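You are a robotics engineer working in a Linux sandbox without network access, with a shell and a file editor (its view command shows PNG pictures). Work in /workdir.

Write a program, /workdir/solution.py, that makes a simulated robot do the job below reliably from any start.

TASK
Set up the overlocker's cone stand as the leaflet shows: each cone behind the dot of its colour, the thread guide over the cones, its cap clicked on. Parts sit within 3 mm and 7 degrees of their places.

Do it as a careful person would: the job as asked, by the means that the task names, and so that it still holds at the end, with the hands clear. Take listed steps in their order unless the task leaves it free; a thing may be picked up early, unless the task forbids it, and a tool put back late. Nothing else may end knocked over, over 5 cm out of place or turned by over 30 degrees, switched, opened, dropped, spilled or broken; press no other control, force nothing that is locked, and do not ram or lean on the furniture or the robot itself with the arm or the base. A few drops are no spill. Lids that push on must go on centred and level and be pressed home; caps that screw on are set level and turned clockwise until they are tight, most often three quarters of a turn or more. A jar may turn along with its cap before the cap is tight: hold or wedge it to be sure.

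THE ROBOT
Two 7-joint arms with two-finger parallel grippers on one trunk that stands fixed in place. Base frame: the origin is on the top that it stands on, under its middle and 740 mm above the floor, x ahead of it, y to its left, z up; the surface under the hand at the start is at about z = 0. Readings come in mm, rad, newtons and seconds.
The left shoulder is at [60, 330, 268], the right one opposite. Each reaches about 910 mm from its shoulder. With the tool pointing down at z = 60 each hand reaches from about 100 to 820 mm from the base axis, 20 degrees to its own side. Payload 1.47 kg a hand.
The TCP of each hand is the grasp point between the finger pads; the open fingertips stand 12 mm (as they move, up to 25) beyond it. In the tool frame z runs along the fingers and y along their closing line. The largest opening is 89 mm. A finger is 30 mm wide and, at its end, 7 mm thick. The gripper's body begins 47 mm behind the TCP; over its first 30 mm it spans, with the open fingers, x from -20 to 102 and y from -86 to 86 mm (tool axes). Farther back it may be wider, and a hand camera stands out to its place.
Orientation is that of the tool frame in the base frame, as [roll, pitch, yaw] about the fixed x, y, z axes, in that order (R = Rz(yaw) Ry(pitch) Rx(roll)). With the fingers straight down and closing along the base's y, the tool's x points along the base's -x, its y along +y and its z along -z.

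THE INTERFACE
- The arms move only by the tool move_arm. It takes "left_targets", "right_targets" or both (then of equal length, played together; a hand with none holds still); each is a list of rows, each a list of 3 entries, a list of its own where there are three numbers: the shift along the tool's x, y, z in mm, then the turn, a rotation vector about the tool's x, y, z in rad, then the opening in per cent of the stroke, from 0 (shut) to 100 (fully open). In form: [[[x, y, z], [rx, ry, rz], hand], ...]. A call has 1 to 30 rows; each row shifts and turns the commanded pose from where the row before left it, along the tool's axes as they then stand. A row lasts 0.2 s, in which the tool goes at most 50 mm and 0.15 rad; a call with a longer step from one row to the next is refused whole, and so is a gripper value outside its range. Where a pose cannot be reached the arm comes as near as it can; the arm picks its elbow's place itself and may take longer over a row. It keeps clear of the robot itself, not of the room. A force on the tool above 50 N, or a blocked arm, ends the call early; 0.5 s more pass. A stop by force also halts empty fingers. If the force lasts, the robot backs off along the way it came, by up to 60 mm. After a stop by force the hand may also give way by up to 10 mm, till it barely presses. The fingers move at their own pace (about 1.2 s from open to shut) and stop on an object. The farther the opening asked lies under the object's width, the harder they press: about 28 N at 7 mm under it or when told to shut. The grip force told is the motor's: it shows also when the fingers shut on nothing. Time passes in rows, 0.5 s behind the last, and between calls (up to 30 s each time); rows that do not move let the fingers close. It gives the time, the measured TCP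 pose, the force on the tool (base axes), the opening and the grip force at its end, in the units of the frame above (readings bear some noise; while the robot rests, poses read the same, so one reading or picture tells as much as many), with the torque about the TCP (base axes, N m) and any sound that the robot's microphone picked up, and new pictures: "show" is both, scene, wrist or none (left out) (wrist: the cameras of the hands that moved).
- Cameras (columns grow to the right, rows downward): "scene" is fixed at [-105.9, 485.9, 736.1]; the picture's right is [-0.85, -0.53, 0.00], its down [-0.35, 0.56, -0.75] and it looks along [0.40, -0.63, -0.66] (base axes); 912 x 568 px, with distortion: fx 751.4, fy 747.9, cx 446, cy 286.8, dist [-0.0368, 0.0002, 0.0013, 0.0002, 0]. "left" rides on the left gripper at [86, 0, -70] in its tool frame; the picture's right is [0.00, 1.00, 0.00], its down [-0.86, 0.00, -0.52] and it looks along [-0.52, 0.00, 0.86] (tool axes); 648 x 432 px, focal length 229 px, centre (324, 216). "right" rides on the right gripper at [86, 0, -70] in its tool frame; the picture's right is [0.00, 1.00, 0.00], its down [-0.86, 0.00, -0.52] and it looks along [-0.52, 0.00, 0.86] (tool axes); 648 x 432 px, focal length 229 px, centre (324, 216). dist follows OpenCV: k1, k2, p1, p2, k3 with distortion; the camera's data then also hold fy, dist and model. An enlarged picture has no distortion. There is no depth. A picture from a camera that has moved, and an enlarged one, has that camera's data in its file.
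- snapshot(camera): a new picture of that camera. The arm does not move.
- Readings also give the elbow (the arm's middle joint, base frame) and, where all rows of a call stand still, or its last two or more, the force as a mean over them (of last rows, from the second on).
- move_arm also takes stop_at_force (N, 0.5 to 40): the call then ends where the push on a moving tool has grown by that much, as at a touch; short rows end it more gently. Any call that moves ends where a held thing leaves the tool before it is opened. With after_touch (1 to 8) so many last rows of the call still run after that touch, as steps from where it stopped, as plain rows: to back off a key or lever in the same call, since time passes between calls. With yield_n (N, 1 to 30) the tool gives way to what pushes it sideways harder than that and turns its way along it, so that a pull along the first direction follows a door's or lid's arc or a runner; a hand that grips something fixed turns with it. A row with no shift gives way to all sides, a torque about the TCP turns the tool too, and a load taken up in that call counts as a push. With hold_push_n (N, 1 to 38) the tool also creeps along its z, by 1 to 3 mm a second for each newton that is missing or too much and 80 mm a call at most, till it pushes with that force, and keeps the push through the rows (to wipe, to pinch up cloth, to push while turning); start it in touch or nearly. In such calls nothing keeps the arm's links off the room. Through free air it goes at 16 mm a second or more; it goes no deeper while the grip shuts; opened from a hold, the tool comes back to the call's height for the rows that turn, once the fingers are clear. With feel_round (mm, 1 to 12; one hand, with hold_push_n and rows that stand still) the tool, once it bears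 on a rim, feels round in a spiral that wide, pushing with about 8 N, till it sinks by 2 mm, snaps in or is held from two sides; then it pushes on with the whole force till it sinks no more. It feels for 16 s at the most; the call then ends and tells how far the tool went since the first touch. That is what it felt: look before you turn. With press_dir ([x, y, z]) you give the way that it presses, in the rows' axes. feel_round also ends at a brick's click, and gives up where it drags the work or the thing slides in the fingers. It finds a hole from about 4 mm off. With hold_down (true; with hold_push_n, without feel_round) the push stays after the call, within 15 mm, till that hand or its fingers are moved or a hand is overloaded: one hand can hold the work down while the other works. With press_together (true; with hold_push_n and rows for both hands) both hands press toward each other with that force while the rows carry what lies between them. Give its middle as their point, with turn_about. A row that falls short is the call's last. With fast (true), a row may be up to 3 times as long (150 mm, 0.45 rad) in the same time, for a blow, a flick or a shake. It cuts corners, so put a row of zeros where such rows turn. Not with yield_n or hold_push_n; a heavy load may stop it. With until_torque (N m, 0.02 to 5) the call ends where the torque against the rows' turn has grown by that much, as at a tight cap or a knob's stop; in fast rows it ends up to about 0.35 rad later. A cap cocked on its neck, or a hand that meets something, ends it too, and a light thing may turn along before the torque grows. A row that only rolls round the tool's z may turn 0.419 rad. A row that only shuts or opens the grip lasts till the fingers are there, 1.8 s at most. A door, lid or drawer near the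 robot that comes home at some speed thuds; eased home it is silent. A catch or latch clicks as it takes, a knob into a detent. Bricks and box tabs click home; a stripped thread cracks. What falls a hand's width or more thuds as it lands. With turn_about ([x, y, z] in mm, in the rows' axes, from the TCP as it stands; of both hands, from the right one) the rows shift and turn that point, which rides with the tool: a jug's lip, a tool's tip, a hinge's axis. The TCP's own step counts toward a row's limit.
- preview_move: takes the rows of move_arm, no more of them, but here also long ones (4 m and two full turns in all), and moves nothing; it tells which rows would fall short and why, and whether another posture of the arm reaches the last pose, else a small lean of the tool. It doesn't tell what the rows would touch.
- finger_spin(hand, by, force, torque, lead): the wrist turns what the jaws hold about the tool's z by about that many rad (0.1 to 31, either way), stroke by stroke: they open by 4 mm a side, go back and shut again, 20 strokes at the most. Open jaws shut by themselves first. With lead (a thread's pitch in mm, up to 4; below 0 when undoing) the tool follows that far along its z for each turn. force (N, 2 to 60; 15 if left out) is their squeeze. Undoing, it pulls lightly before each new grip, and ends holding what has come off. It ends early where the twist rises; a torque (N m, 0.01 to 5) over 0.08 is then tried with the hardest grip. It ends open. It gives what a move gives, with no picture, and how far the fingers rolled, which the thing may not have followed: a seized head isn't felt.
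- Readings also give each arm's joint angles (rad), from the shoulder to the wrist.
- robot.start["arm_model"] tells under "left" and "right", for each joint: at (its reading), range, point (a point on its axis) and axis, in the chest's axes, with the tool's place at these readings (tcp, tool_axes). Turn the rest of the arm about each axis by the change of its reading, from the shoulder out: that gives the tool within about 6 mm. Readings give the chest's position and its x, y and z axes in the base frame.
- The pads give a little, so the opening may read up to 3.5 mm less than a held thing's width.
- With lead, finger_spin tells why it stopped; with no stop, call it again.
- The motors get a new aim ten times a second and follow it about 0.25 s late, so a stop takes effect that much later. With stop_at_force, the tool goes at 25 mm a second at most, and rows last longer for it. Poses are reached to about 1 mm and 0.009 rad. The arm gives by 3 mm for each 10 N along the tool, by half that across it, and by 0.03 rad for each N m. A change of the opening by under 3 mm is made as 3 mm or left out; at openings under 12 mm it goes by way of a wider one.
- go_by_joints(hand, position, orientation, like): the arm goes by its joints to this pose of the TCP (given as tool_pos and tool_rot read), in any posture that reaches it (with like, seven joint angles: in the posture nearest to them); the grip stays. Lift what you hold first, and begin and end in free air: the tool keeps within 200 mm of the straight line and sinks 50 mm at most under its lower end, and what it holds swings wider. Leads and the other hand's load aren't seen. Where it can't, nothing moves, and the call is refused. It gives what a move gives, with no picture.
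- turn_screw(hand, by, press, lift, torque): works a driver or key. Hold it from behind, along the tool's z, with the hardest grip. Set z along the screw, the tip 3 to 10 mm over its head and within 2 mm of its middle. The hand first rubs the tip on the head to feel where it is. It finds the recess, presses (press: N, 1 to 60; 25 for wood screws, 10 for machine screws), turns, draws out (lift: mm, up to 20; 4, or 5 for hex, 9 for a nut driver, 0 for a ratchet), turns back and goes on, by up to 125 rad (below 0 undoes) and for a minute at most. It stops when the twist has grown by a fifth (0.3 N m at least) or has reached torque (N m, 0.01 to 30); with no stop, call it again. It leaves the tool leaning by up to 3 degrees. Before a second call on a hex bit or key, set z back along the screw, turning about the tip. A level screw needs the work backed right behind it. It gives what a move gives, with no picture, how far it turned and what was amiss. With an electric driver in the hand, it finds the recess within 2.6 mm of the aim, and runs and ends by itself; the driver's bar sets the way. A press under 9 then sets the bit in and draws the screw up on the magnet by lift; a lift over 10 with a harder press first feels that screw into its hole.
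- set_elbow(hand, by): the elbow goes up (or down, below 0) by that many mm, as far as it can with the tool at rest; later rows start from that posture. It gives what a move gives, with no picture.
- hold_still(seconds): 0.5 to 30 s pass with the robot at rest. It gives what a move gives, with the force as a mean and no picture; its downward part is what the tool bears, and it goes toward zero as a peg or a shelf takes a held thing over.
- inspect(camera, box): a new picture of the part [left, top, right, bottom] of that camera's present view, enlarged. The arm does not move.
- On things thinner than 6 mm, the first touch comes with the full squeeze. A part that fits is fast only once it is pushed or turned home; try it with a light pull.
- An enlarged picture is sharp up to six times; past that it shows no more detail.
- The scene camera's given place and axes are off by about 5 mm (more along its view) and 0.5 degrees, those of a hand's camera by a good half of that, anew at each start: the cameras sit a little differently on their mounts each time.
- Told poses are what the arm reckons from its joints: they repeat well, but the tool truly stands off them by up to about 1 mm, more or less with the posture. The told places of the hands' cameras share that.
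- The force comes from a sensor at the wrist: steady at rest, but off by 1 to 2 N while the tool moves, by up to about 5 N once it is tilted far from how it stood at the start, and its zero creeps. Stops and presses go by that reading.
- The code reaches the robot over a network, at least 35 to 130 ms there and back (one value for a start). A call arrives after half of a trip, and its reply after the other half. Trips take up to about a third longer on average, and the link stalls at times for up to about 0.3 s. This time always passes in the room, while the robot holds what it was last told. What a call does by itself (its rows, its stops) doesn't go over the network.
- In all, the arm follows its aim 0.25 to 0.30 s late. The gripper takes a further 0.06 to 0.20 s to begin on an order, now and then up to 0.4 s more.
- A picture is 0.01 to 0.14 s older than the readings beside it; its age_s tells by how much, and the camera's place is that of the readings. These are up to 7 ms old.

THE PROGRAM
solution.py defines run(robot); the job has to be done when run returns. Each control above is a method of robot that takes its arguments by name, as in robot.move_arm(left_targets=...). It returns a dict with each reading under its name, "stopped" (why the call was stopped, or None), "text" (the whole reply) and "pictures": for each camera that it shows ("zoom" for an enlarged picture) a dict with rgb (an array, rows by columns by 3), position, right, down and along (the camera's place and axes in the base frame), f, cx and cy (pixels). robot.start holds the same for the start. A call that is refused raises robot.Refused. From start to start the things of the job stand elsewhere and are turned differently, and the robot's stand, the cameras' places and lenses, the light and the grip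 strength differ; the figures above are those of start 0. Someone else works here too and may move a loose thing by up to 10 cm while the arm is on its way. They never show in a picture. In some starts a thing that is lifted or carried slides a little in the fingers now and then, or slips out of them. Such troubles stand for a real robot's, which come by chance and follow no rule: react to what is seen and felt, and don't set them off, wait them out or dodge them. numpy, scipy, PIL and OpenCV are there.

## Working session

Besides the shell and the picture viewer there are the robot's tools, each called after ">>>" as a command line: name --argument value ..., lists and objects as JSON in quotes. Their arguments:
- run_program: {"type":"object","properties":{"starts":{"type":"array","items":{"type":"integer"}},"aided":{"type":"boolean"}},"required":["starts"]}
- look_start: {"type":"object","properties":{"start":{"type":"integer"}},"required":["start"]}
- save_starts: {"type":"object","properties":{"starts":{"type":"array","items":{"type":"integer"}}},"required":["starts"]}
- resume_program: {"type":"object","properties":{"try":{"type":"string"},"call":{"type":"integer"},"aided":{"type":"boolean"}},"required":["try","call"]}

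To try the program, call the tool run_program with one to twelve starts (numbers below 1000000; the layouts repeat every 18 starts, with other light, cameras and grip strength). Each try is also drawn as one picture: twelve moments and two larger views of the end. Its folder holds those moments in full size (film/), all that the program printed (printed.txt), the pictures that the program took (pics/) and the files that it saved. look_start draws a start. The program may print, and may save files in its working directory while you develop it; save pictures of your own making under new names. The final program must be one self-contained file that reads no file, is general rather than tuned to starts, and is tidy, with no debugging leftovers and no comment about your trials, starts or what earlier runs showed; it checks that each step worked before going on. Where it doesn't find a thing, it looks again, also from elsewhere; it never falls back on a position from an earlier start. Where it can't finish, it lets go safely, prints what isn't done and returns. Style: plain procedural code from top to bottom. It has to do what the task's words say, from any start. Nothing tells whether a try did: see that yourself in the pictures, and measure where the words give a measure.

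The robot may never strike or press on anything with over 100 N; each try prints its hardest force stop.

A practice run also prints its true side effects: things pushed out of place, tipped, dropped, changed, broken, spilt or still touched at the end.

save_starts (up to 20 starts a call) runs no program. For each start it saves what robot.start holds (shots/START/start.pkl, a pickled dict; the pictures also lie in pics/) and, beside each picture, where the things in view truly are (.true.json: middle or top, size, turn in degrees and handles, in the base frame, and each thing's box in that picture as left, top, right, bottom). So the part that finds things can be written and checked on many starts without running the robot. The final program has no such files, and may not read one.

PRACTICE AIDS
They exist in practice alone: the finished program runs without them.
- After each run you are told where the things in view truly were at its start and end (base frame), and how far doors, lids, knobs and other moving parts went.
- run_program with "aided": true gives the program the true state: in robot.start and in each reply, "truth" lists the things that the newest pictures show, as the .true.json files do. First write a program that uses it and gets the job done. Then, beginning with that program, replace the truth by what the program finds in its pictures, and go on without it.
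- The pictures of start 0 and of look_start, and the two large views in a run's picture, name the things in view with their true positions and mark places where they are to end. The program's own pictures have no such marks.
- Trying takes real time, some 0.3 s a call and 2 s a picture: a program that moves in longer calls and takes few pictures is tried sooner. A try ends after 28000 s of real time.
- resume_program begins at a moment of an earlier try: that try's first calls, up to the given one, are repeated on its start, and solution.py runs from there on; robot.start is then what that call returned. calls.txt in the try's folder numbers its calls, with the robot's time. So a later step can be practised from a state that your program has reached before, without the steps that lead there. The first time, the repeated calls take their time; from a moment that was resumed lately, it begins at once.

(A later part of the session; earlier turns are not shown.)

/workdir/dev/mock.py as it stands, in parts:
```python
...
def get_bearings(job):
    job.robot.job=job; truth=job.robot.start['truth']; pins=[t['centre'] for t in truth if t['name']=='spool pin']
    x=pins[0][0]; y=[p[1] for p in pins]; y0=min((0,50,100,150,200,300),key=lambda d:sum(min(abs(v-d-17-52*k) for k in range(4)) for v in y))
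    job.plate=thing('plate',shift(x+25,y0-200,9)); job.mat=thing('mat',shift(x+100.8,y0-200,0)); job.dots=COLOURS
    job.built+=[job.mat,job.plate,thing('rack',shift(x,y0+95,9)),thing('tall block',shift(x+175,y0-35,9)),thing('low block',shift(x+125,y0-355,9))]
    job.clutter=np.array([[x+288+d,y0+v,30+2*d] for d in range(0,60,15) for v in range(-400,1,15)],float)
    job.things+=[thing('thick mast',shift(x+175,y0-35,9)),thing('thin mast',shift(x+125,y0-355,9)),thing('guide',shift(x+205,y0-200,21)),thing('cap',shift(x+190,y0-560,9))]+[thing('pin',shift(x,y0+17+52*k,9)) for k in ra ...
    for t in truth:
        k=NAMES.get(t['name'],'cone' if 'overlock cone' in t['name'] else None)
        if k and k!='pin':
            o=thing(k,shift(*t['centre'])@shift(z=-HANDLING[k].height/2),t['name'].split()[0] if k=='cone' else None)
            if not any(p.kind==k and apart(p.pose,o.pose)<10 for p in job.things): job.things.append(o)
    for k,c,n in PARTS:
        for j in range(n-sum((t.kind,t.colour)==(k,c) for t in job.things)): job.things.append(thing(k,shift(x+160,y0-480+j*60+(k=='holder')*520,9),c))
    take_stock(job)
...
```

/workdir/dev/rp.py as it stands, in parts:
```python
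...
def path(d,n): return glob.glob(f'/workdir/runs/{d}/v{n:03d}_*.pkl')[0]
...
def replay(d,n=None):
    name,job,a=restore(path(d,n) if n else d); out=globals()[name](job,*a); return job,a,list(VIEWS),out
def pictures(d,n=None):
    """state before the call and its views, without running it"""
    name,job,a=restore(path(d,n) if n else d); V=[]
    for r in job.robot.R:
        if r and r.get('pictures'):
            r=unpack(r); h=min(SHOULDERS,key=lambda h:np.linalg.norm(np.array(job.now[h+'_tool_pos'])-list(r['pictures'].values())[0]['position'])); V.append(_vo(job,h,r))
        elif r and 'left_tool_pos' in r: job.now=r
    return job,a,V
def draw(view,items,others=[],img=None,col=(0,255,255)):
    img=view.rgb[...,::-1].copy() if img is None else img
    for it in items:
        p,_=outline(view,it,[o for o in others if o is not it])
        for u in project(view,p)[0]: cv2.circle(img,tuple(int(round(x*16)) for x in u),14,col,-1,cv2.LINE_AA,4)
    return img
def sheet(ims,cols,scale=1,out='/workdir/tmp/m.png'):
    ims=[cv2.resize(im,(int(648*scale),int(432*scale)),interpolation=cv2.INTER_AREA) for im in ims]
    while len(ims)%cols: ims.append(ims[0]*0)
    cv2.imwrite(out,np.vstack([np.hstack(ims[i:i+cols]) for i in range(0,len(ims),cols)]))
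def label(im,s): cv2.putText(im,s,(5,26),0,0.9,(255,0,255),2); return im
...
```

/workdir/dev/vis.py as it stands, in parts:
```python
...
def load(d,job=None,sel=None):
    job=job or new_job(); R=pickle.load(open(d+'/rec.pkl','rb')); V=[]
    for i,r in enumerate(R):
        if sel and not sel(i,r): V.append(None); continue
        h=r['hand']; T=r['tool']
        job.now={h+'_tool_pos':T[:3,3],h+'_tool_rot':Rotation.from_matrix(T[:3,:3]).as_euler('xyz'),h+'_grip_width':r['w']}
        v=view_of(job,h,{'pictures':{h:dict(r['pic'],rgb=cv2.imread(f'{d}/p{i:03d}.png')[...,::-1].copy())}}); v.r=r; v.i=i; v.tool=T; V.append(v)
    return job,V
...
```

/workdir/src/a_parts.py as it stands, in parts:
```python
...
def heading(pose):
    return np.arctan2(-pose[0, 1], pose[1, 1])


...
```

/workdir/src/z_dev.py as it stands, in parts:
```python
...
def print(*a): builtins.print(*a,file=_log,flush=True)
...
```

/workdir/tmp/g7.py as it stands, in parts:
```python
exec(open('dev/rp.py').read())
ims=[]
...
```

```bash
cd /workdir && awk '/== thin mast/{f=1} f' runs/025_start66/log.txt | cut -c1-200 | head -40; echo ...; awk '/== cap/{f=1} f' runs/025_start66/log.txt | cut -c1-200 | head -60
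```

```text
== thin mast 0 real 886 cpu 60
 take thin mast(358,-354,51) s0.39 right cost 2 flip False put toollean 0.00 pitch -0.00
   #603 847s r J [ 357.9 -355.3  261.2] F [ 0.5  0.1 -0.3] w 39.6 0.1  [-0.1 -0.6 -0.   2.5  0.   1.3 -0.1]  
  v096 look_again [0s] 
   #606 848s r m [ 358.2 -354.7  198. ] F [0.8 0.  0. ] w 31.7 0.0    
  v097 measure_loose [0s] thin mast(357,-356,46) s0.69 d [-1.3 -1.6 -5. ] r [-0.4 -0.9 -5.4] True
   #608 849s r m [ 354.5 -355.8  154.5] F [ 0.1  0.1 -0.4] w 31.7 0.0    
   #609 851s r m [ 355.9 -355.5  120.1] F [ 0.5  0.1 -0.3] w 31.7 0.0 [6]   
   #610 853s r m [ 355.8 -355.5  120.1] F [ 0.6  0.  -0.1] w 18.0 23.7    
thin mast 1: the fingers did not close on it
   #611 854s r m [ 355.8 -355.5  120.1] F [ 0.5  0.2 -0.2] w 18.0 0.0    
   #613 856s r m [ 354.8 -355.6  261.8] F [ 0.5  0.4 -0.5] w 18.0 0.2    
   #614 858s r m [ 355.4 -355.9  262. ] F [ 0.6  0.2 -0.2] w 88.9 0.1    
   #615 860s r J [ 359.1 -356.   262.1] F [ 0.5  0.3 -0.3] w 88.9 0.1  [-0.1 -0.6  0.   2.5  0.   1.3 -1.6]  
   #619 863s r J [ 358.9 -355.9  261.6] F [ 0.5  0.2 -0.3] w 88.9 0.1  [-0.1 -0.6  0.   2.5  0.   1.3 -0. ]  
   #623 866s r J [ 359.2 -355.6  261.6] F [ 0.3  0.1 -0.2] w 88.9 0.0  [-0.1 -0.6  0.   2.5  0.   1.3  1.6]  
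  v098 look_around [0s] 
 take thin mast(357,-356,46) s0.69 right cost 3 flip False put toollean 0.01 pitch -0.00
   #627 868s r J [ 356.1 -355.9  261.8] F [ 0.4  0.2 -0.4] w 88.9 0.1  [-0.1 -0.6  0.   2.5  0.   1.3  1.5]  
  v099 look_again [0s] 
   #630 869s r m [ 355.9 -355.8  192.4] F [ 0.5  0.1 -0.7] w 33.8 1.3    
  v100 measure_loose [0s] thin mast(357,-354,47) s0.71 d [0.6 1.6 0.2] r [-0.7  0.8 -0.2] True
   #632 870s r m [ 357.3 -352.6  155.5] F [ 0.8  0.1 -0.1] w 31.7 0.0    
   #633 872s r m [ 357.1 -353.5  120.5] F [ 0.5  0.  -0.3] w 31.7 0.1 [6]   
   #634 874s r m [ 357.  -353.5  120.4] F [ 0.5  0.2 -0.1] w 18.0 23.9    
thin mast 1: the fingers did not close on it
   #635 875s r m [ 357.1 -353.5  120.3] F [ 0.5  0.2 -0.2] w 18.0 0.1    
   #637 877s r m [ 356.1 -353.1  261.7] F [ 0.5 -0.1 -0.7] w 18.0 0.0    
   #638 879s r m [ 356.4 -353.   262.7] F [ 0.3  0.1 -0.4] w 88.9 0.1    
   #639 880s r J [ 359.3 -353.1  261.6] F [ 0.3  0.4 -0.4] w 88.9 0.1  [-0.1 -0.6  0.   2.5  0.   1.3  1.6]  
   #643 883s r J [ 359.1 -353.8  262.1] F [ 0.4  0.1 -0.3] w 88.9 0.0  [-0.1 -0.6 -0.   2.5 -0.   1.3  0. ]  
   #647 886s r J [ 359.1 -353.5  261.9] F [ 0.5  0.2 -0.4] w 88.9 0.2  [-0.1 -0.6  0.   2.5  0.   1.3 -1.6]  
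  v101 look_around [0s] 
 take thin mast(357,-354,47) s0.71 right cost 3 flip False put toollean 0.01 pitch -0.00
   #651 888s r J [ 356.4 -353.1  261.6] F [ 0.4 -0.1 -0.2] w 88.9 0.1  [-0.1 -0.6 -0.   2.5 -0.   1.3 -1.6]  
  v102 look_again [0s] 
   #654 890s r m [ 356.8 -353.2  193.3] F [ 0.4  0.3 -0.5] w 32.4 0.1    
  v103 measure_loose [0s] thin mast(358,-357,47) s0.68 d [-0.2 -3.1  0.2] r [0.2 0.7 0.5] True
   #656 891s r m [ 358.1 -356.3  155.3] F [ 0.5  0.3 -0.2] w 32.4 0.1    
   #657 893s r m [ 357.8 -357.   120.3] F [ 0.4  0.2 -0.1] w 32.4 0.1 [6]   
...
== cap 0 real 1119 cpu 64
 take cap(424,-591,21) s0.57 right cost 3 flip False put toollean 0.00 pitch -0.00
   #808 1082s r J [ 425.1 -590.6  348.5] F [ 0.4  0.2 -0.3] w 43.9 0.1  [-0.6 -0.1 -0.   1.8 -0.   1.4  0.4]  
  v124 look_again [0s] 
   #811 1085s r m [ 424.6 -591.6  103.5] F [ 0.6  0.3 -0.4] w 41.0 0.1    
  v125 measure_loose [0s] cap(425,-592,21) s0.65 d [ 0.6 -0.5  0.3] r [0.4 0.2 0. ] True
   #813 1086s r m [ 425.5 -592.3   66. ] F [0.4 0.4 0.2] w 41.0 0.0    
   #814 1088s r m [ 424.9 -592.7   38.7] F [ 0.4  0.  -0.2] w 41.0 0.1 [6]   
   #815 1089s r m [ 424.9 -592.7   38.7] F [ 0.5  0.  -0.1] w 24.1 23.8    
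   #816 1091s r m [ 425.2 -592.2   67. ] F [ 0.3  0.2 -0.4] w 24.1 24.4 [12]   
   #818 1094s r m [ 424.9 -591.9  354.3] F [ 0.5  0.  -0.3] w 24.1 24.5    
   #819 1096s r J [ 308.7 -199.9  354. ] F [ 0.4  0.  -0.4] w 24.1 24.1  [ 0.5 -0.7  0.   2.2  0.   1.6  0.5]  
   #820 1097s r m [ 309.1 -199.9  334.3] F [ 0.5  0.1 -0.2] w 24.1 23.8    
  v126 measure_grip [0s] d [ 1.6 -0.6 -2.3] r [0.1 3.1 0. ] s0.69
  v127 measure_seat [0s] d [-1.7 -0.1 -0. ] r [ 0.   0.6 -0.1] s['0.40']
   #823 1098s r m [ 309.  -199.9  308. ] F [ 0.4  0.  -0.6] w 24.1 23.5    
   #824 1100s r m [ 309.6 -199.6  298.5] F [0.4 0.1 2.8] w 24.1 24.2 [5]   
   #825 1102s r m [ 310.3 -199.7  298.5] F [ 0.6  0.3 -0.5] w 24.1 24.0 [5]  stopped in row 4 (right hand): touch; the  
   #826 1103s r m [ 311.2 -198.9  296.2] F [0.9 0.2 8.9] w 24.1 23.7 [10, 2]   
   #827 1105s r m [ 311.7 -198.9  287.2] F [ 2.4  0.2 11.2] w 24.1 23.8 [5]   
   #828 1107s r m [ 312.5 -198.7  283.2] F [ 4.5 -0.1 15.6] w 24.1 24.1 [16]   
   #829 1110s r m [ 313.6 -198.7  284.1] F [0.4 0.  0. ] w 42.1 0.0    {'heard': 'thud'}
   #830 1111s r m [ 305.1 -201.   331.9] F [ 0.3  0.  -0.4] w 42.1 0.0    
   #831 1112s r m [ 305.3 -200.7  332.2] F [ 0.4  0.1 -0.3] w 0.0 17.8    
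   #832 1113s r m [ 308.2 -200.9  314.8] F [ 0.3  0.1 -0.2] w 0.0 17.7    
   #833 1116s r m [ 307.5 -200.4  299.3] F [0.5 0.2 0. ] w 0.0 18.0 [4]   
   #834 1118s r m [ 312.3 -198.1  292.8] F [ 0.3  0.4 34.5] w 0.0 17.7 [34]   
   #835 1120s r m [ 307.6 -199.6  321.9] F [ 0.2  0.1 -0.1] w 0.0 16.9    
  v128 sits [0s] cap(309,-202,270) s0.30 d [ 2.5 -1.8 -0. ] r [1.1 0.4 0. ] False
cap 1: it does not sit in its place
   #837 1121s r m [ 308.  -199.2  322. ] F [ 0.4  0.1 -0.1] w 29.9 0.1    
   #839 1122s r m [ 307.5 -199.7  348.8] F [ 0.6  0.  -0.2] w 29.9 0.0    
   #840 1124s r m [ 307.7 -199.6  348.8] F [ 0.3  0.  -0.1] w 88.9 0.1    
   #841 1126s r J [ 325.9 -190.6  348.9] F [ 0.3  0.2 -0.2] w 88.9 0.1  [ 0.5 -0.6 -0.   2.2 -0.   1.5  1.6]  
   #845 1129s r J [ 325.5 -190.3  349.2] F [ 0.4  0.1 -0.2] w 88.9 0.0  [ 0.5 -0.6 -0.   2.2  0.   1.5  0. ]  
   #849 1132s r J [ 325.3 -190.1  349. ] F [ 0.3  0.  -0.2] w 88.9 0.1  [ 0.5 -0.6 -0.   2.2 -0.   1.5 -1.6]  
  v129 look_around [9s] +cap(305,-199,34) L2.76 s0.55
   #853 1144s r J [ 386.8 -424.   353.7] F [0.4 0.2 0.1] w 88.9 0.1  [-0.3 -0.5  0.   2.1  0.   1.5 -1.4]  
   #854 1146s r J [ 248.4 -659.5  359.2] F [-0.2  0.1 -0.1] w 88.9 0.0  [-1.  -0.3 -0.   2.  -0.   1.5 -1.3]  
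   #855 1147s r m [ 249.3 -660.2  358.8] F [ 0.4  0.3 -0.2] w 88.9 0.1    
   #859 1150s r J [ 435.7 -386.6  358.6] F [ 0.2  0.  -0.2] w 88.9 0.1  [-0.1 -0.3 -0.   2.  -0.   1.5 -1.3]  
   #860 1151s r m [ 435.6 -386.7  358.5] F [ 0.4  0.  -0.1] w 88.9 0.0    
   #864 1153s r J [337.9 -70.5 358.4] F [ 0.5  0.1 -0.2] w 88.9 0.0  [ 0.7 -0.3  0.   2.   0.   1.5 -1.3]  
   #865 1154s r m [338.3 -71.  358.5] F [ 0.5  0.1 -0.2] w 88.9 0.1    
   #869 1156s r J [ 459.1 -444.2  344.3] F [ 0.5  0.1 -0.2] w 88.9 0.0  [-0.3 -0.2 -0.   1.9 -0.   1.4 -1.4]  
   #870 1158s r J [ 179.5 -763.6  329.8] F [ 0.4  0.1 -0.2] w 88.9 0.0  [-1.2 -0.1 -0.1  1.9 -0.   1.4 -1.6]  
   #871 1160s l J [446.4 481.2 344.5] F [ 0.2  0.2 -0.4] w 88.9 0.0  [-0.4 -0.2  0.   1.9 -0.   1.4  1.4]  
   #872 1162s l J [383.4 131.  358.9] F [ 0.2  0.2 -0.4] w 88.9 0.1  [ 0.6 -0.3  0.   2.   0.   1.5  1.3]  
   #873 1163s l m [384.2 131.6 358.6] F [ 0.3  0.4 -0.2] w 88.9 0.2    
   #877 1166s l J [417.4 459.4 358.6] F [ 0.4  0.1 -0.2] w 88.9 0.0  [-0.3 -0.3  0.   2.  -0.   1.5  1.3]  
   #878 1168s l m [416.5 460.2 358.4] F [ 0.3  0.2 -0.2] w 88.9 0.1    
  v130 survey [1s] +cap(300,-200,270) s0.50
 take cap(300,-200,270) s0.50 right cost 13 flip False put toollean 0.02 pitch -0.00
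   #882 1171s l J [181.8 762.2 330. ] F [ 0.3  0.5 -0.1] w 88.9 0.1  [-1.3 -0.1 -0.   1.9 -0.   1.4  1.6]  
   #883 1174s r J [ 393.4 -472.4  344. ] F [ 0.4  0.1 -0.1] w 88.9 0.0  [-0.4 -0.4 -0.   2.1  0.   1.4 -1.6]  
   #884 1176s r J [ 300.7 -199.8  357.7] F [ 0.5  0.  -0.3] w 88.9 0.1  [ 0.5 -0.7 -0.   2.2  0.   1.6 -1.6]  
  v131 look_again [1s] -cap(300,-200,270) s0.50 +cap(273,-94,38) L3.14 s0.79
   #886 1181s r J [ 364.9 -450.8  358.4] F [ 0.4  0.3 -0.2] w 88.9 0.0  [-0.4 -0.5 -0.   2.1  0.   1.5 -0.2]  
   #887 1184s r J [ 180.5 -691.2  358.9] F [ 0.6  0.2 -0.3] w 88.9 0.1  [-1.2 -0.3 -0.   2.  -0.   1.5  1.3]  
   #888 1184s r m [ 180.9 -690.9  358.8] F [ 0.6  0.2 -0.3] w 88.9 0.2    
```

```bash
cd /workdir && export OMP_NUM_THREADS=1 OPENBLAS_NUM_THREADS=1 && cat > tmp/a.py <<'E'
exec(open('dev/rp.py').read())
ims=[]
for n in (97,100,115,126,127,128):
    job,a,V,out=replay('025_start66',n)
    name=os.path.basename(path('025_start66',n))
    its=[a[1]] if 'loose' in name or 'sits' in name else [job.fitted.get(('guide',0))] if 'seat' in name else []
    ims.append(label(draw(V[0],its),name))
sheet(ims,3,0.9)
E
python3 tmp/a.py
```

```text
(no output)
```

View /workdir/tmp/m.png

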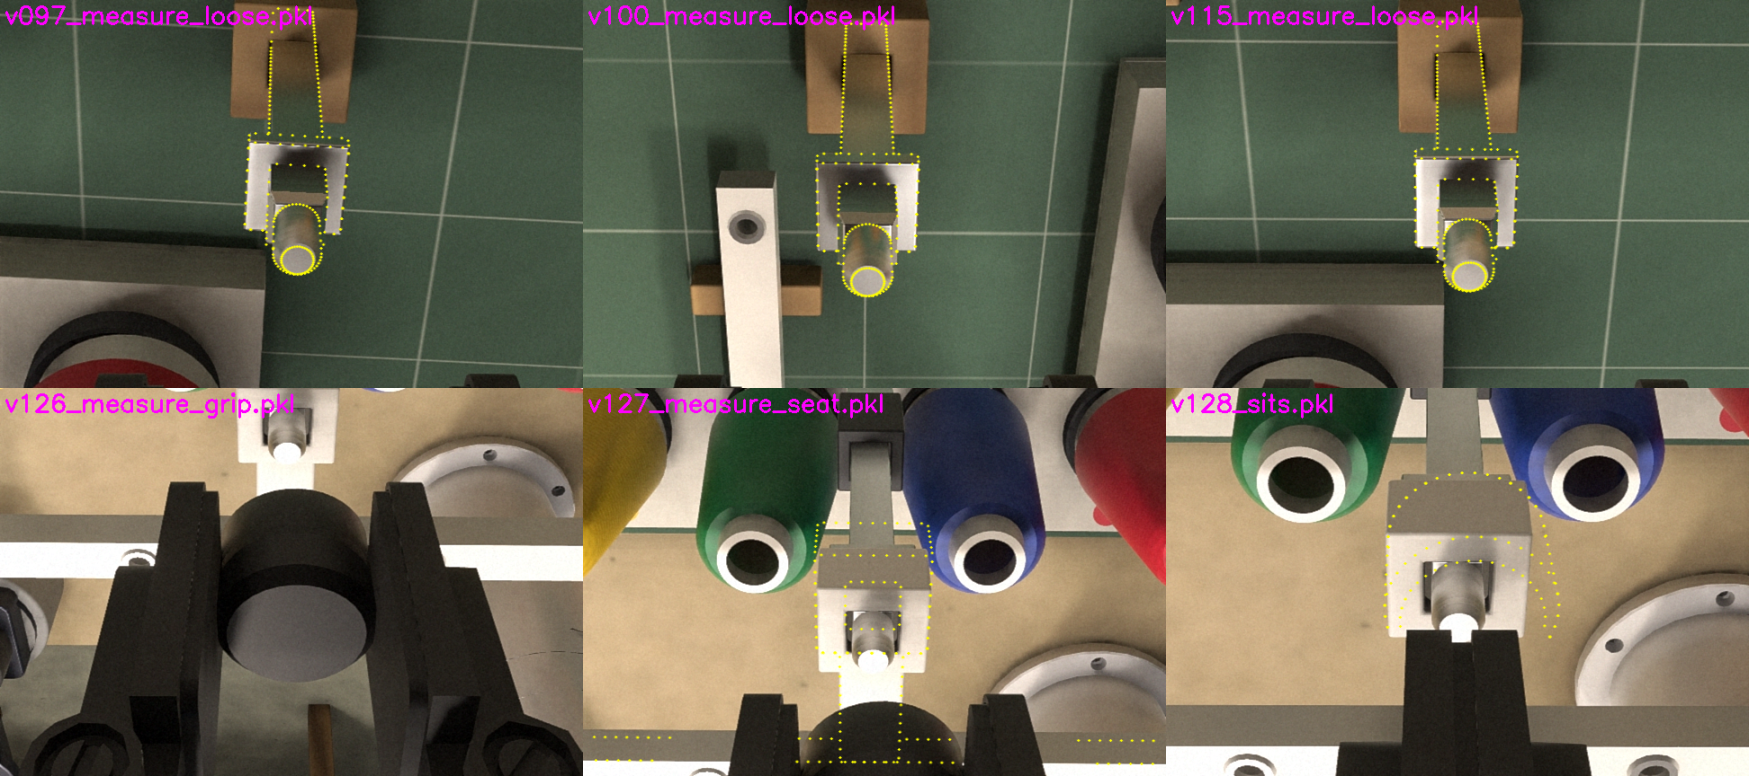

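```bash
cd /workdir && for d in runs/01[89]_* runs/02[1-5]_*; do [ -f $d/log.txt ] && echo "$(basename $d) takes=$(grep -c '^ take' $d/log.txt) slips: $(grep 'slipped out' $d/log.txt | grep -v '#' | cut -d: -f1 | tr '\n' ',') slides: $(grep measure_grip $d/log.txt | python3 -c "
import sys,re
for l in sys.stdin:
    m=re.search(r'd \[(.*?)\]',l)
    if m:
        v=[float(x) for x in m.group(1).split()]
        if abs(v[2])>4.5: print(l.split()[0],v[2],end='; ')
")"; done
```

```text
018_start18 takes=16 slips:  slides: 
018_start22 takes=16 slips: cone 2, slides: 
018_start23 takes=11 slips: felt 1, slides: 
018_start24 takes=15 slips:  slides: 
018_start25 takes=23 slips: felt 4,felt 4,holder 2, slides: 
018_start27 takes=20 slips:  slides: 
018_start29 takes=14 slips:  slides: 
018_start32 takes=17 slips:  slides: 
019_start29 takes=0 slips:  slides: 
021_start43 takes=23 slips:  slides: 
021_start48 takes=13 slips:  slides: v029 -7.0; v035 -7.1; v044 -7.8; v050 -10.1; v053 -6.6; 
021_start49 takes=16 slips:  slides: v034 -7.3; v040 -8.6; v046 -7.6; 
021_start51 takes=5 slips:  slides: 
021_start52 takes=26 slips:  slides: v029 -9.1; 
021_start53 takes=13 slips: felt 2, slides: v004 -8.4; v029 -6.6; v039 -9.7; v047 -8.0; 
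022_start54 takes=41 slips: felt 3,felt 3,felt 3, slides: v004 -6.5; v019 -5.4; 
022_start55 takes=14 slips:  slides: 
022_start56 takes=43 slips: felt 3,felt 3,felt 3,felt 4,felt 4, slides: v043 -4.8; 
022_start57 takes=41 slips: felt 4,felt 4, slides: 
022_start58 takes=37 slips:  slides: 
022_start59 takes=39 slips:  slides: 
022_start60 takes=49 slips:  slides: 
022_start62 takes=33 slips:  slides: 
025_start63 takes=21 slips:  slides: 
025_start64 takes=9 slips: felt 1, slides: 
025_start65 takes=26 slips:  slides: v052 -4.6; 
025_start66 takes=30 slips:  slides: 
025_start68 takes=23 slips: felt 1,felt 4,guide 1, slides: v058 -5.0; 
025_start69 takes=22 slips:  slides: 
025_start72 takes=23 slips: cone 2, slides: 
025_start73 takes=25 slips: felt 3,felt 4, slides: v052 -4.6; v085 -5.7; v108 9.1; v115 12.0; 
```

```bash
cd /workdir && awk '/== guide/{f=1} f' runs/025_start68/log.txt | cut -c1-200 | head -24; echo; awk '/== thin/{f=1} f' runs/025_start73/log.txt | cut -c1-200 | head -30
```

```text
== guide 0 real 987 cpu 67
 take guide(386,-100,29) s0.41 right cost 6 flip False put toollean 0.03 pitch -0.00
   #623 901s r J [437.4 -99.7 349.7] F [ 0.  -0.5 -0.5] w 31.8 0.1  [ 0.6 -0.1 -0.   1.8  0.   1.5 -2.6]  
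  v103 look_again [0s] 
   #626 903s r m [437.  -99.1 111.1] F [ 0.2 -0.5 -0.2] w 44.0 0.0    
  v104 measure_loose [0s] guide(387,-100,29) s0.78 d [ 0.5 -0.6 -0.3] r [-0.1  0.6 -0.3] True
   #628 904s r m [ 438.8 -100.    72.1] F [-0.2 -0.7 -0.6] w 44.0 0.1    
   #629 906s r m [437.8 -99.6  48.6] F [ 0.  -0.5 -0.5] w 44.0 0.0 [6]   
   #630 907s r m [437.6 -99.9  48.3] F [ 0.  -0.6 -0.3] w 21.8 28.4    
   #631 909s r m [439.1 -99.6  76.5] F [ 0.2 -0.6 -1. ] w 21.8 28.2 [12]   
   #633 911s r m [ 438.9 -100.3  351.4] F [-0.1 -0.5 -1.2] w 21.8 28.1    
   #634 913s r J [335.1 -94.5 356.6] F [-0.1 -0.4 -0.2] w 0.0 22.3  [ 0.7 -0.4  0.   2.1  0.   1.5 -2.4] stopped (right hand): the held thing left the tool; the commanded pose is now the measured {'he
guide 1: it slipped out of the fingers
   #635 914s r m [335.7 -94.8 355.6] F [ 0.2 -0.2 -0.6] w 28.1 0.1    
   #636 916s r m [335.7 -94.7 355.6] F [ 0.1 -0.4 -0.5] w 88.8 0.0    
   #637 918s r J [335.3 -94.8 349.8] F [ 0.1 -0.5 -0.6] w 88.8 0.1  [ 0.7 -0.4  0.   2.1  0.   1.5 -1.6]  
   #641 921s r J [335.4 -94.5 349.4] F [ 0.2 -0.4 -0.6] w 88.8 0.0  [ 0.7 -0.4  0.   2.1  0.   1.5  0. ]  
   #645 924s r J [335.3 -94.6 349.5] F [-0.1 -0.6 -0.3] w 88.8 0.0  [ 0.7 -0.4  0.   2.1  0.   1.5  1.6]  
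  v105 look_around [3s] +guide(358,-91,15) s0.60
   #649 930s r J [ 425.5 -393.4  354.9] F [-0.2 -0.5 -0.6] w 88.8 0.1  [-0.2 -0.4 -0.   2.   0.   1.5  0.1]  
   #650 932s r J [ 248.3 -660.   359.5] F [-0.4 -0.8 -0.4] w 88.8 0.0  [-1.  -0.3 -0.   2.  -0.   1.5 -1.3]  
   #651 933s r m [ 248.7 -659.6  359.6] F [ 0.  -0.5 -0.4] w 88.8 0.1    
   #655 936s r J [ 436.3 -386.9  359.5] F [ 0.  -0.5 -0.4] w 88.8 0.1  [-0.1 -0.3 -0.   2.  -0.   1.5 -1.3]  
   #656 936s r m [ 436.1 -387.4  359.4] F [ 0.  -0.4 -0.2] w 88.8 0.0    

== thin mast 0 real 948 cpu 68
   #648 865s r J [ 359.4 -402.2  301. ] F [-0.3  0.6 -0.3] w 39.5 0.1  [-0.2 -0.6 -0.   2.4  0.   1.4 -0.4]  
   #649 867s r J [ 249.3 -659.9  340.2] F [-0.5  0.9 -0.5] w 39.5 0.0  [-1.  -0.3 -0.   2.1 -0.   1.4 -1.3]  
   #650 868s r m [ 250.1 -659.2  340.3] F [-0.4  0.4 -0.3] w 88.4 0.1    
   #654 871s r J [ 435.6 -387.6  339.8] F [-0.6  0.9 -0.4] w 88.4 0.0  [-0.1 -0.3 -0.   2.1 -0.   1.4 -1.3]  
   #655 873s r m [ 435.7 -387.5  339.8] F [-0.7  0.8 -0.4] w 88.4 0.0    
   #659 875s r J [339.4 -72.  339.6] F [-0.2  0.6 -0.3] w 88.4 0.0  [ 0.7 -0.3  0.   2.1  0.   1.4 -1.3]  
   #660 877s r m [338.4 -71.2 339.4] F [-0.3  0.5 -0.2] w 88.4 0.1    
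   #664 879s r J [ 459.4 -443.5  334.9] F [-0.7  1.   0. ] w 88.4 0.0  [-0.3 -0.2 -0.   2.  -0.   1.4 -1.4]  
   #665 882s r J [ 182.1 -763.4  330.3] F [-0.3  0.6  0.1] w 88.4 0.0  [-1.2 -0.1 -0.1  1.9 -0.   1.4 -1.6]  
   #666 884s l J [423.1 472.7 349.5] F [-0.1  0.5 -0.2] w 29.6 0.0  [-0.6  0.2  0.4  1.4  3.1 -1.5 -1.5]  
   #667 886s l J [340.9 157.4 369.7] F [-0.3  0.1  0.3] w 29.6 0.1  [-0.7  0.1  1.3  1.6  3.  -1.5 -1.5]  
   #668 891s l J [341.5 157.7 369.4] F [-0.4  0.7  0. ] w 29.6 0.1  [ 0.5 -0.5 -0.   2.1  0.   1.5  1.6]  
   #669 892s l J [384.  131.5 339.8] F [-0.5  0.4 -0.3] w 29.6 0.0  [ 0.6 -0.3 -0.   2.1 -0.   1.4  1.3]  
   #670 894s l m [383.9 131.6 339.7] F [-0.6  0.7  0. ] w 88.9 0.0    
   #674 896s l J [416.8 461.4 339.7] F [ 0.6  1.1 -0.2] w 88.9 0.0  [-0.4 -0.3 -0.   2.1  0.   1.4  1.3]  
   #675 897s l m [416.9 460.4 339.7] F [-0.6  0.6 -0.3] w 88.9 0.0    
  v103 survey [1s] +thin mast(308,-355,51) s0.33
 take thin mast(308,-355,51) s0.33 right cost 5 flip False put toollean 0.01 pitch -0.00
   #679 900s l J [181.6 763.1 330. ] F [-0.5  0.6 -0.4] w 88.9 0.1  [-1.3 -0.1 -0.   1.9 -0.   1.4  1.6]  
   #680 905s r J [ 307.5 -355.1  262.3] F [-0.3  0.7  0.1] w 88.4 0.1  [-0.1 -0.8  0.   2.6  0.   1.4  0.8]  
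  v104 look_again [0s] 
   #683 906s r m [ 306.8 -355.1  198. ] F [-0.5  0.6  0. ] w 32.0 0.0    
  v105 measure_loose [0s] thin mast(306,-357,54) s0.40 d [-3.5  0.9  3.5] r [3.1 3.  3.8] True
   #685 908s r m [ 310.  -357.2  162.9] F [-0.5  0.7  0. ] w 32.0 0.0    
   #686 910s r m [ 308.8 -356.7  128.7] F [-0.5  0.7 -0.2] w 32.0 0.0 [6]   
   #687 911s r m [ 308.8 -356.7  128.8] F [-0.5  0.5 -0.2] w 14.0 27.9    
   #688 914s r m [ 310.  -357.2  156.3] F [ 0.1  0.4 -0.5] w 14.0 27.6 [12]   
   #690 915s r m [ 309.5 -356.8  353. ] F [-0.3  0.7 -1.1] w 14.0 27.8    
   #691 917s r J [ 257.  -199.9  353.5] F [ 0.   0.6 -0.5] w 14.0 27.9  [ 0.6 -0.8  0.   2.3  0.   1.6  0.6]  
```

```bash
cd /workdir && export OMP_NUM_THREADS=1 OPENBLAS_NUM_THREADS=1 && grep get_bearings runs/025_start73/log.txt | cut -c1-1500; cat > tmp/a.py <<'E'
exec(open('dev/rp.py').read())
ims=[]
for d,n in [('025_start73',n) for n in (105,106,107,108)]+[('025_start69',n) for n in ()]:
    job,a,V,out=replay(d,n)
    name=os.path.basename(path(d,n))
    its=[a[1]] if 'loose' in name or 'sits' in name else [job.fitted.get(('thick mast',0))] if 'seat' in name else []
    ims.append(label(draw(V[0],its+[b for b in job.built if 'block' in b.kind]),name))
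print([(b.kind,heading(b.pose)) for b in job.built[:6]])
job,a,V=pictures('025_start68',105)
ims+= [V[1].rgb[...,::-1],V[3].rgb[...,::-1]]
sheet(ims,3,0.9)
E
python3 tmp/a.py
```

```text
  v001 get_bearings [42s] +cone/r(272,43,63) s0.64 +cone/b(383,142,62) s0.56 +cone/g(272,144,62) s0.50 +cone/y(372,44,62) s0.50 +holder(275,-621,33) s0.58 +holder(283,-415,32) s0.56 +holder(389,-381,33) s0.53 +holder(413,-514,32) s0.52 +guide(336,-200,26) s0.49 +felt(171,-639,10) L0.29 s0.55 +felt(189,-501,14) s0.55 +felt(314,-515,13) s0.54 +felt(250,-208,3) L0.39 s0.45 +thick mast(357,-35,76) s0.40 +pin(182,68,58) s0.60 +pin(182,16,59) s0.58 +pin(182,119,58) s0.54 +pin(182,171,58) s0.43 +cap(388,-657,13) L0.29 s0.43 BUILT mat(281,-201,4) s0.45 plate(199,-200,20) s0.38 rack(182,95,19) s0.57 tall block(356,-35,24) s0.29 low block(306,-349,20) s0.15 ('red', 'blue', 'green', 'yellow') {'left': array([-1.4, -2.1,  1.5]), 'right': array([-0.2,  0.5,  2. ])}
[('mat', np.float64(-0.0028780104440042768)), ('plate', np.float64(0.0014924906735670322)), ('rack', np.float64(3.1400820604038007)), ('tall block', np.float64(-3.0339220200013606)), ('low block', np.float64(0.8360487604800005)), ('pin', np.float64(0.00104276193413325))]
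```

View /workdir/tmp/m.png

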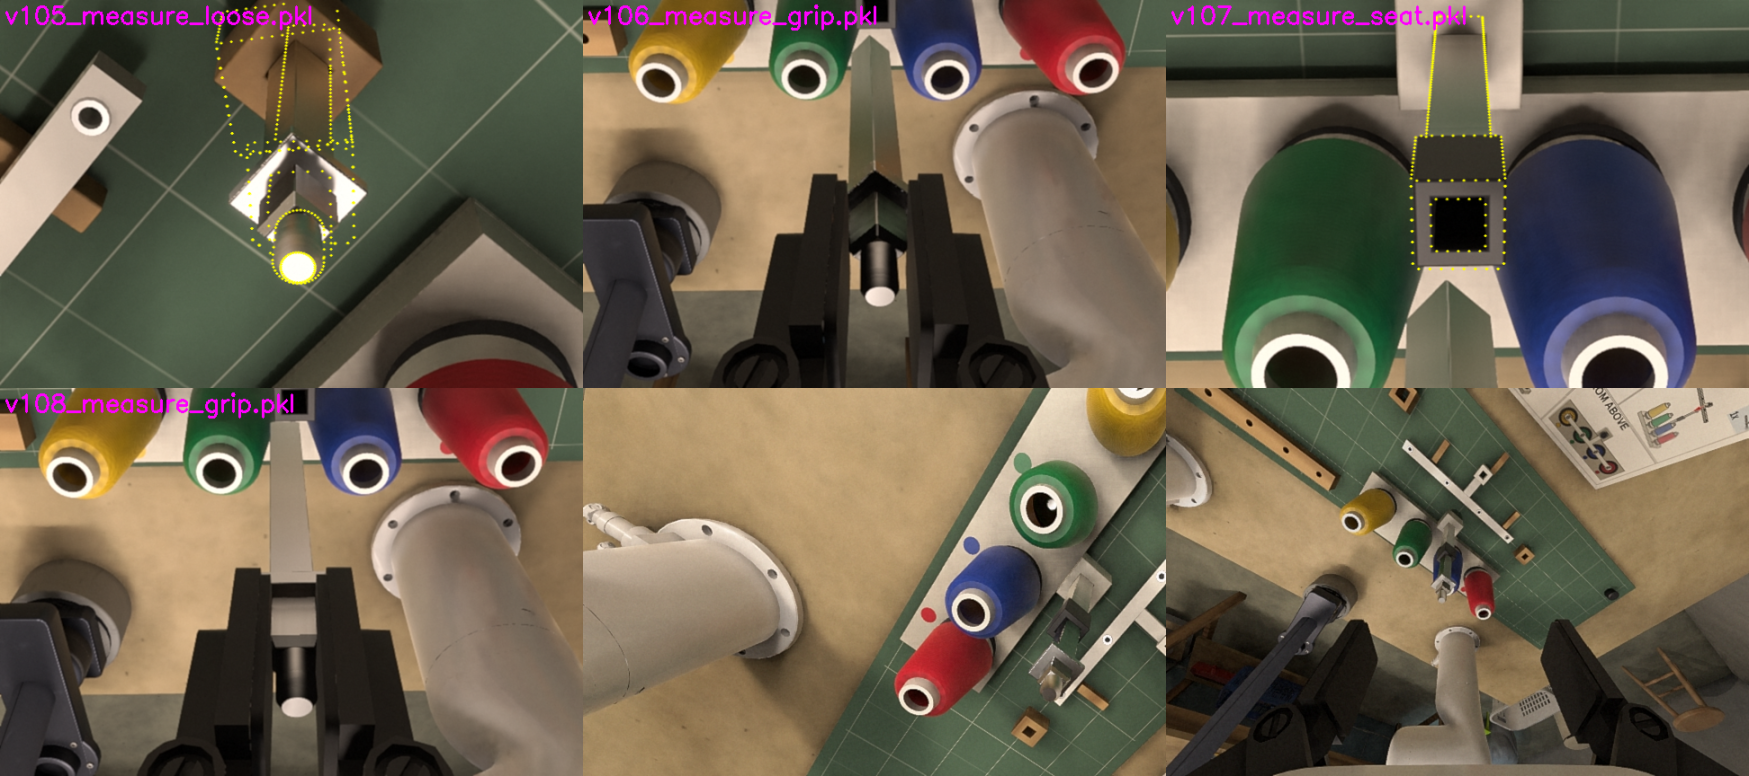

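```bash
cd /workdir && ls shots | tr '\n' ' '; ls shots/0 shots/0/pics; python3 -c "
import json
t=json.load(open('shots/0/pics/000_scene.true.json'))
t=t if isinstance(t,list) else t.get('things',t)
for x in t: print(json.dumps(x)[:210])
" | head -40; cat build.sh; ls dev
```

```text
0 1 10 11 12 13 14 15 16 17 2 3 4 5 6 7 8 9 shots/0:
pics
start.pkl

shots/0/pics:
000_left.json
000_left.png
000_left.true.json
000_right.json
000_right.png
000_right.true.json
000_scene.json
000_scene.png
000_scene.true.json
{"name": "spool pin", "centre": [182.0, 173.0, 59.0], "size": [8.0, 8.0, 100.0], "yaw": -90.0, "tilt": 0, "foot_top_z": [9.0, 109.0], "box": [357, 482, 369, 532]}
{"name": "felt cushion", "centre": [29.0, -429.0, 5.0], "size": [54.0, 54.0, 10.0], "yaw": -20.0, "tilt": 0, "foot_top_z": [0.0, 10.0], "box": [694, 269, 714, 295]}
{"name": "cone holder", "centre": [282.0, -415.0, 28.0], "size": [42.0, 42.0, 38.0], "yaw": -90.0, "tilt": 0, "foot_top_z": [9.0, 47.0], "box": [526, 204, 552, 236]}
{"name": "yellow overlock cone", "centre": [372.0, 45.0, 65.0], "size": [58.0, 58.0, 112.0], "yaw": -90.0, "tilt": 0, "foot_top_z": [9.0, 121.0], "box": [280, 316, 330, 404]}
{"name": "spool pin", "centre": [182.0, 121.0, 59.0], "size": [8.0, 8.0, 100.0], "yaw": -90.0, "tilt": 0, "foot_top_z": [9.0, 109.0], "box": [389, 446, 399, 496]}
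{"name": "felt cushion", "centre": [38.0, -582.0, 5.0], "size": [54.0, 54.0, 10.0], "yaw": 135.0, "tilt": 0, "foot_top_z": [0.0, 10.0], "box": [711, 227, 738, 240]}
{"name": "cone holder", "centre": [327.0, -611.0, 28.0], "size": [42.0, 42.0, 38.0], "yaw": -95.0, "tilt": 0, "foot_top_z": [9.0, 47.0], "box": [555, 143, 578, 171]}
{"name": "green overlock cone", "centre": [272.0, 145.0, 65.0], "size": [58.0, 58.0, 112.0], "yaw": -90.0, "tilt": 0, "foot_top_z": [9.0, 121.0], "box": [288, 409, 342, 501]}
{"name": "spool pin", "centre": [182.0, 69.0, 59.0], "size": [8.0, 8.0, 100.0], "yaw": -90.0, "tilt": 0, "foot_top_z": [9.0, 109.0], "box": [417, 412, 426, 462]}
{"name": "felt cushion", "centre": [235.0, -604.0, 14.0], "size": [54.0, 54.0, 10.0], "yaw": -71.0, "tilt": 0, "foot_top_z": [9.0, 19.0], "box": [598, 169, 630, 190]}
{"name": "cone holder", "centre": [353.0, -419.0, 28.0], "size": [42.0, 42.0, 38.0], "yaw": -76.0, "tilt": 0, "foot_top_z": [9.0, 47.0], "box": [489, 189, 514, 220]}
{"name": "blue overlock cone", "centre": [372.0, 145.0, 65.0], "size": [58.0, 58.0, 112.0], "yaw": -90.0, "tilt": 0, "foot_top_z": [9.0, 121.0], "box": [217, 370, 275, 460]}
{"name": "spool pin", "centre": [182.0, 17.0, 59.0], "size": [8.0, 8.0, 100.0], "yaw": -90.0, "tilt": 0, "foot_top_z": [9.0, 109.0], "box": [443, 381, 452, 431]}
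{"name": "felt cushion", "centre": [282.0, -503.0, 14.0], "size": [54.0, 54.0, 10.0], "yaw": -90.0, "tilt": 0, "foot_top_z": [9.0, 19.0], "box": [547, 188, 580, 210]}
{"name": "cone holder", "centre": [350.0, -526.0, 28.0], "size": [42.0, 42.0, 38.0], "yaw": -109.0, "tilt": 0, "foot_top_z": [9.0, 47.0], "box": [521, 160, 546, 189]}
{"name": "red overlock cone", "centre": [272.0, 45.0, 65.0], "size": [58.0, 58.0, 112.0], "yaw": -90.0, "tilt": 0, "foot_top_z": [9.0, 121.0], "box": [346, 350, 395, 439]}
#!/bin/bash
cd /workdir/src
MAIN="a_parts.py b_motion.py c1_fit.py c2_find.py c3_look.py d_plan.py e_job.py"
case $1 in
 dev) cat $MAIN z_rec.py z_dev.py > ../solution.py; [ -n "$2" ] && echo "$2" >> ../solution.py;;
 final) cat $MAIN > ../solution.py;;
esac
python3 -m py_compile ../solution.py && wc -l ../solution.py
brief.sh
cal0.py
cal1.py
exp_drop.py
kin.py
meas.py
mock.py
mont.py
plantest.py
pt2.py
rp.py
sub.py
sum.sh
vis.py
vis0.py
x1.py
x10.py
x2.py
x3.py
x4.py
x5.py
x6.py
x7.py
x8.py
x9.py
xlib.py
xlib2.py
```

```bash
cd /workdir && export OMP_NUM_THREADS=1 OPENBLAS_NUM_THREADS=1 && awk '/== guide/{f=1} f' runs/025_start68/log.txt | grep -v '^   #' | cut -c1-200 | head -24; cat dev/mock.py | head -60
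```

```text
== guide 0 real 987 cpu 67
 take guide(386,-100,29) s0.41 right cost 6 flip False put toollean 0.03 pitch -0.00
  v103 look_again [0s] 
  v104 measure_loose [0s] guide(387,-100,29) s0.78 d [ 0.5 -0.6 -0.3] r [-0.1  0.6 -0.3] True
guide 1: it slipped out of the fingers
  v105 look_around [3s] +guide(358,-91,15) s0.60
  v106 survey [3s] +guide(216,-123,37) s0.51
  v107 survey [3s] +guide(358,-89,15) s0.44
  v108 survey [4s] +guide(358,-90,16) s0.53
  v109 survey [3s] +guide(358,-91,16) s0.44
 take guide(358,-91,16) s0.44 left cost 3 flip False put toollean 0.00 pitch 0.00
  v110 look_again [0s] 
  v111 measure_loose [0s] guide(358,-91,16) s0.34 d [0.6 0.2 0. ] r [-0.  -0.  -0.7] False
guide 1: it is not where it was seen
  v112 look_around [3s] 
Not done: guide 1, cap 1
"""kinematic mock with stubbed vision: mock.py START [cover KIND N]"""
import sys,os,pickle,json,time,numpy as np
from scipy.spatial.transform import Rotation as Ro
for f in 'a_parts b_motion c1_fit c2_find c3_look d_plan e_job'.split(): exec(compile(open(f'/workdir/src/{f}.py').read(),f,'exec'),globals())
np.set_printoptions(precision=1,suppress=True,linewidth=200)
NAMES={'spool pin':'pin','felt cushion':'felt','cone holder':'holder'}
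def start_of(i):
    s=pickle.load(open(f'/workdir/shots/{i}/start.pkl','rb'))
    s['truth']=sum([json.load(open(f'/workdir/shots/{i}/pics/000_{c}.true.json'))['things'] for c in ('scene','left','right')],[]); return s
class R:
    Refused=KeyError
    def __init__(x,s): x.start=s; x.cur=dict(s,stopped=None,text=''); x.job=None
    def go_by_joints(x,hand,position,orientation,like):
        x.cur=dict(x.cur,**{hand+'_tool_pos':position,hand+'_tool_rot':orientation,hand+'_joint angles':like}); return x.cur
    def move_arm(x,**k):
        h='left' if 'left_targets' in k else 'right'; p=np.array(x.cur[h+'_tool_pos']); M=Ro.from_euler('xyz',x.cur[h+'_tool_rot']).as_matrix()
        assert len(k[h+'_targets'])<=30
        for d,r,o in k[h+'_targets']:
            assert np.linalg.norm(d)<=50 and np.linalg.norm(r)<=.15 and 0<=o<=100
            p=p+M@d; M=M@Ro.from_rotvec(r).as_matrix()
        json.dumps(k)
        x.cur=dict(x.cur,**{h+'_tool_pos':list(p),h+'_tool_rot':list(Ro.from_matrix(M).as_euler('xyz')),h+'_grip_width':max(o*.892,HANDLING[x.job.wanted[0]].width if x.job.wanted else 0),h+'_gripper_force':20}); return x.cur
    def preview_move(x,**k): return {'text':'every row is in reach'}
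def get_bearings(job):
    job.robot.job=job; truth=job.robot.start['truth']; pins=[t['centre'] for t in truth if t['name']=='spool pin']
    x=pins[0][0]; y=[p[1] for p in pins]; y0=min((0,50,100,150,200,300),key=lambda d:sum(min(abs(v-d-17-52*k) for k in range(4)) for v in y))
    job.plate=thing('plate',shift(x+25,y0-200,9)); job.mat=thing('mat',shift(x+100.8,y0-200,0)); job.dots=COLOURS
    job.built+=[job.mat,job.plate,thing('rack',shift(x,y0+95,9)),thing('tall block',shift(x+175,y0-35,9)),thing('low block',shift(x+125,y0-355,9))]
    job.clutter=np.array([[x+288+d,y0+v,30+2*d] for d in range(0,60,15) for v in range(-400,1,15)],float)
    job.things+=[thing('thick mast',shift(x+175,y0-35,9)),thing('thin mast',shift(x+125,y0-355,9)),thing('guide',shift(x+205,y0-200,21)),thing('cap',shift(x+190,y0-560,9))]+[thing('pin',shift(x,y0+17+52*k,9)) for k in range(4)]
    for t in truth:
        k=NAMES.get(t['name'],'cone' if 'overlock cone' in t['name'] else None)
        if k and k!='pin':
            o=thing(k,shift(*t['centre'])@shift(z=-HANDLING[k].height/2),t['name'].split()[0] if k=='cone' else None)
            if not any(p.kind==k and apart(p.pose,o.pose)<10 for p in job.things): job.things.append(o)
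    for k,c,n in PARTS:
        for j in range(n-sum((t.kind,t.colour)==(k,c) for t in job.things)): job.things.append(thing(k,shift(x+160,y0-480+j*60+(k=='holder')*520,9),c))
    take_stock(job)
look_again=measure_loose=sits=lambda *a:True
measure_grip=measure_seat=look_around=survey=lambda *a:None
_take=take
def show(plan): return ' '.join(map(str,(plan.item.kind,middle(plan.item),'L%.1f h%.1f'%(lean(plan.item.pose),heading(plan.item.pose)),plan.hand,'cost %.0f'%plan.cost,'flip',plan.take.flipped,'put' if plan.put else 'stop %s L%.1f'%(plan.stop[:3,3],lean(plan.stop)),'toollean %.2f pitch %.2f'%(np.pi-lean(plan.take.tool),np.arctan2(-plan.grip[0,2],-plan.grip[2,2])))))
def take(job,plan):
    if len(sys.argv)<3: print(' take',show(plan))
    return _take(job,plan)
_fit=fit_part; TM=[]
def fit_part(job,kind,slot):
    if len(sys.argv)>2 and kind in sys.argv[2].split(',') and slot==(2 if kind in('pin','holder','cone','felt') else 0):
        rng=np.random.default_rng(1); col=job.dots[slot] if kind=='cone' else None; seat=seat_of(job,kind,slot); job.barred=[]
        it=[t for t in job.things if (t.kind,t.colour)==(kind,col)][0]; keep=it.pose; res=[]
        while len(res)<int(sys.argv[3]):
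            p=np.array([job.plate.pose[0,3]+rng.uniform(-160,230),job.plate.pose[1,3]+rng.uniform(-450,450),0]); p[2]=ground(job,p[None])[0]
            tip=rng.choice([t for t in RESTS.get(kind,[0]) if t>1] or [0]); it.pose=shift(*p)@turn(z=rng.uniform(0,6.3))@resting(kind,tip); take_stock(job)
            P=moved(it.pose,SKINS[kind]); O=np.vstack([q for i,q in job.skins if i is not it]+[COLUMN*[62,62,1]+[60,y,0] for y in(330,-330)])[::3]
            if np.linalg.norm(P[::4,None,:2]-O[:,:2],axis=2).min()<4 or np.ptp(ground(job,P))>0 or min(radius(h,it.pose) for h in SHOULDERS)<70: continue
            t=time.time(); take_stock(job); plan=plan_part(job,[it],seat); res.append("none" if not plan else plan.stops); TM.append(time.time()-t)
            if not plan or len(sys.argv)>4: print('  %.1fs'%(time.time()-t),show(plan) if plan else ('NONE',kind,middle(it),'L%.1f h%.1f'%(lean(it.pose),heading(it.pose)),'gap %.0f'%np.linalg.norm(P[::4,None,:2]-O[:,:2],axis=2).min()))
        print(kind,{k:res.count(k) for k in set(res)},"tmax %.0f"%max(TM)); it.pose=keep
    return _fit(job,kind,slot)
t=time.time(); run(R(start_of(int(sys.argv[1])))); print('%.0fs'%(time.time()-t))
```

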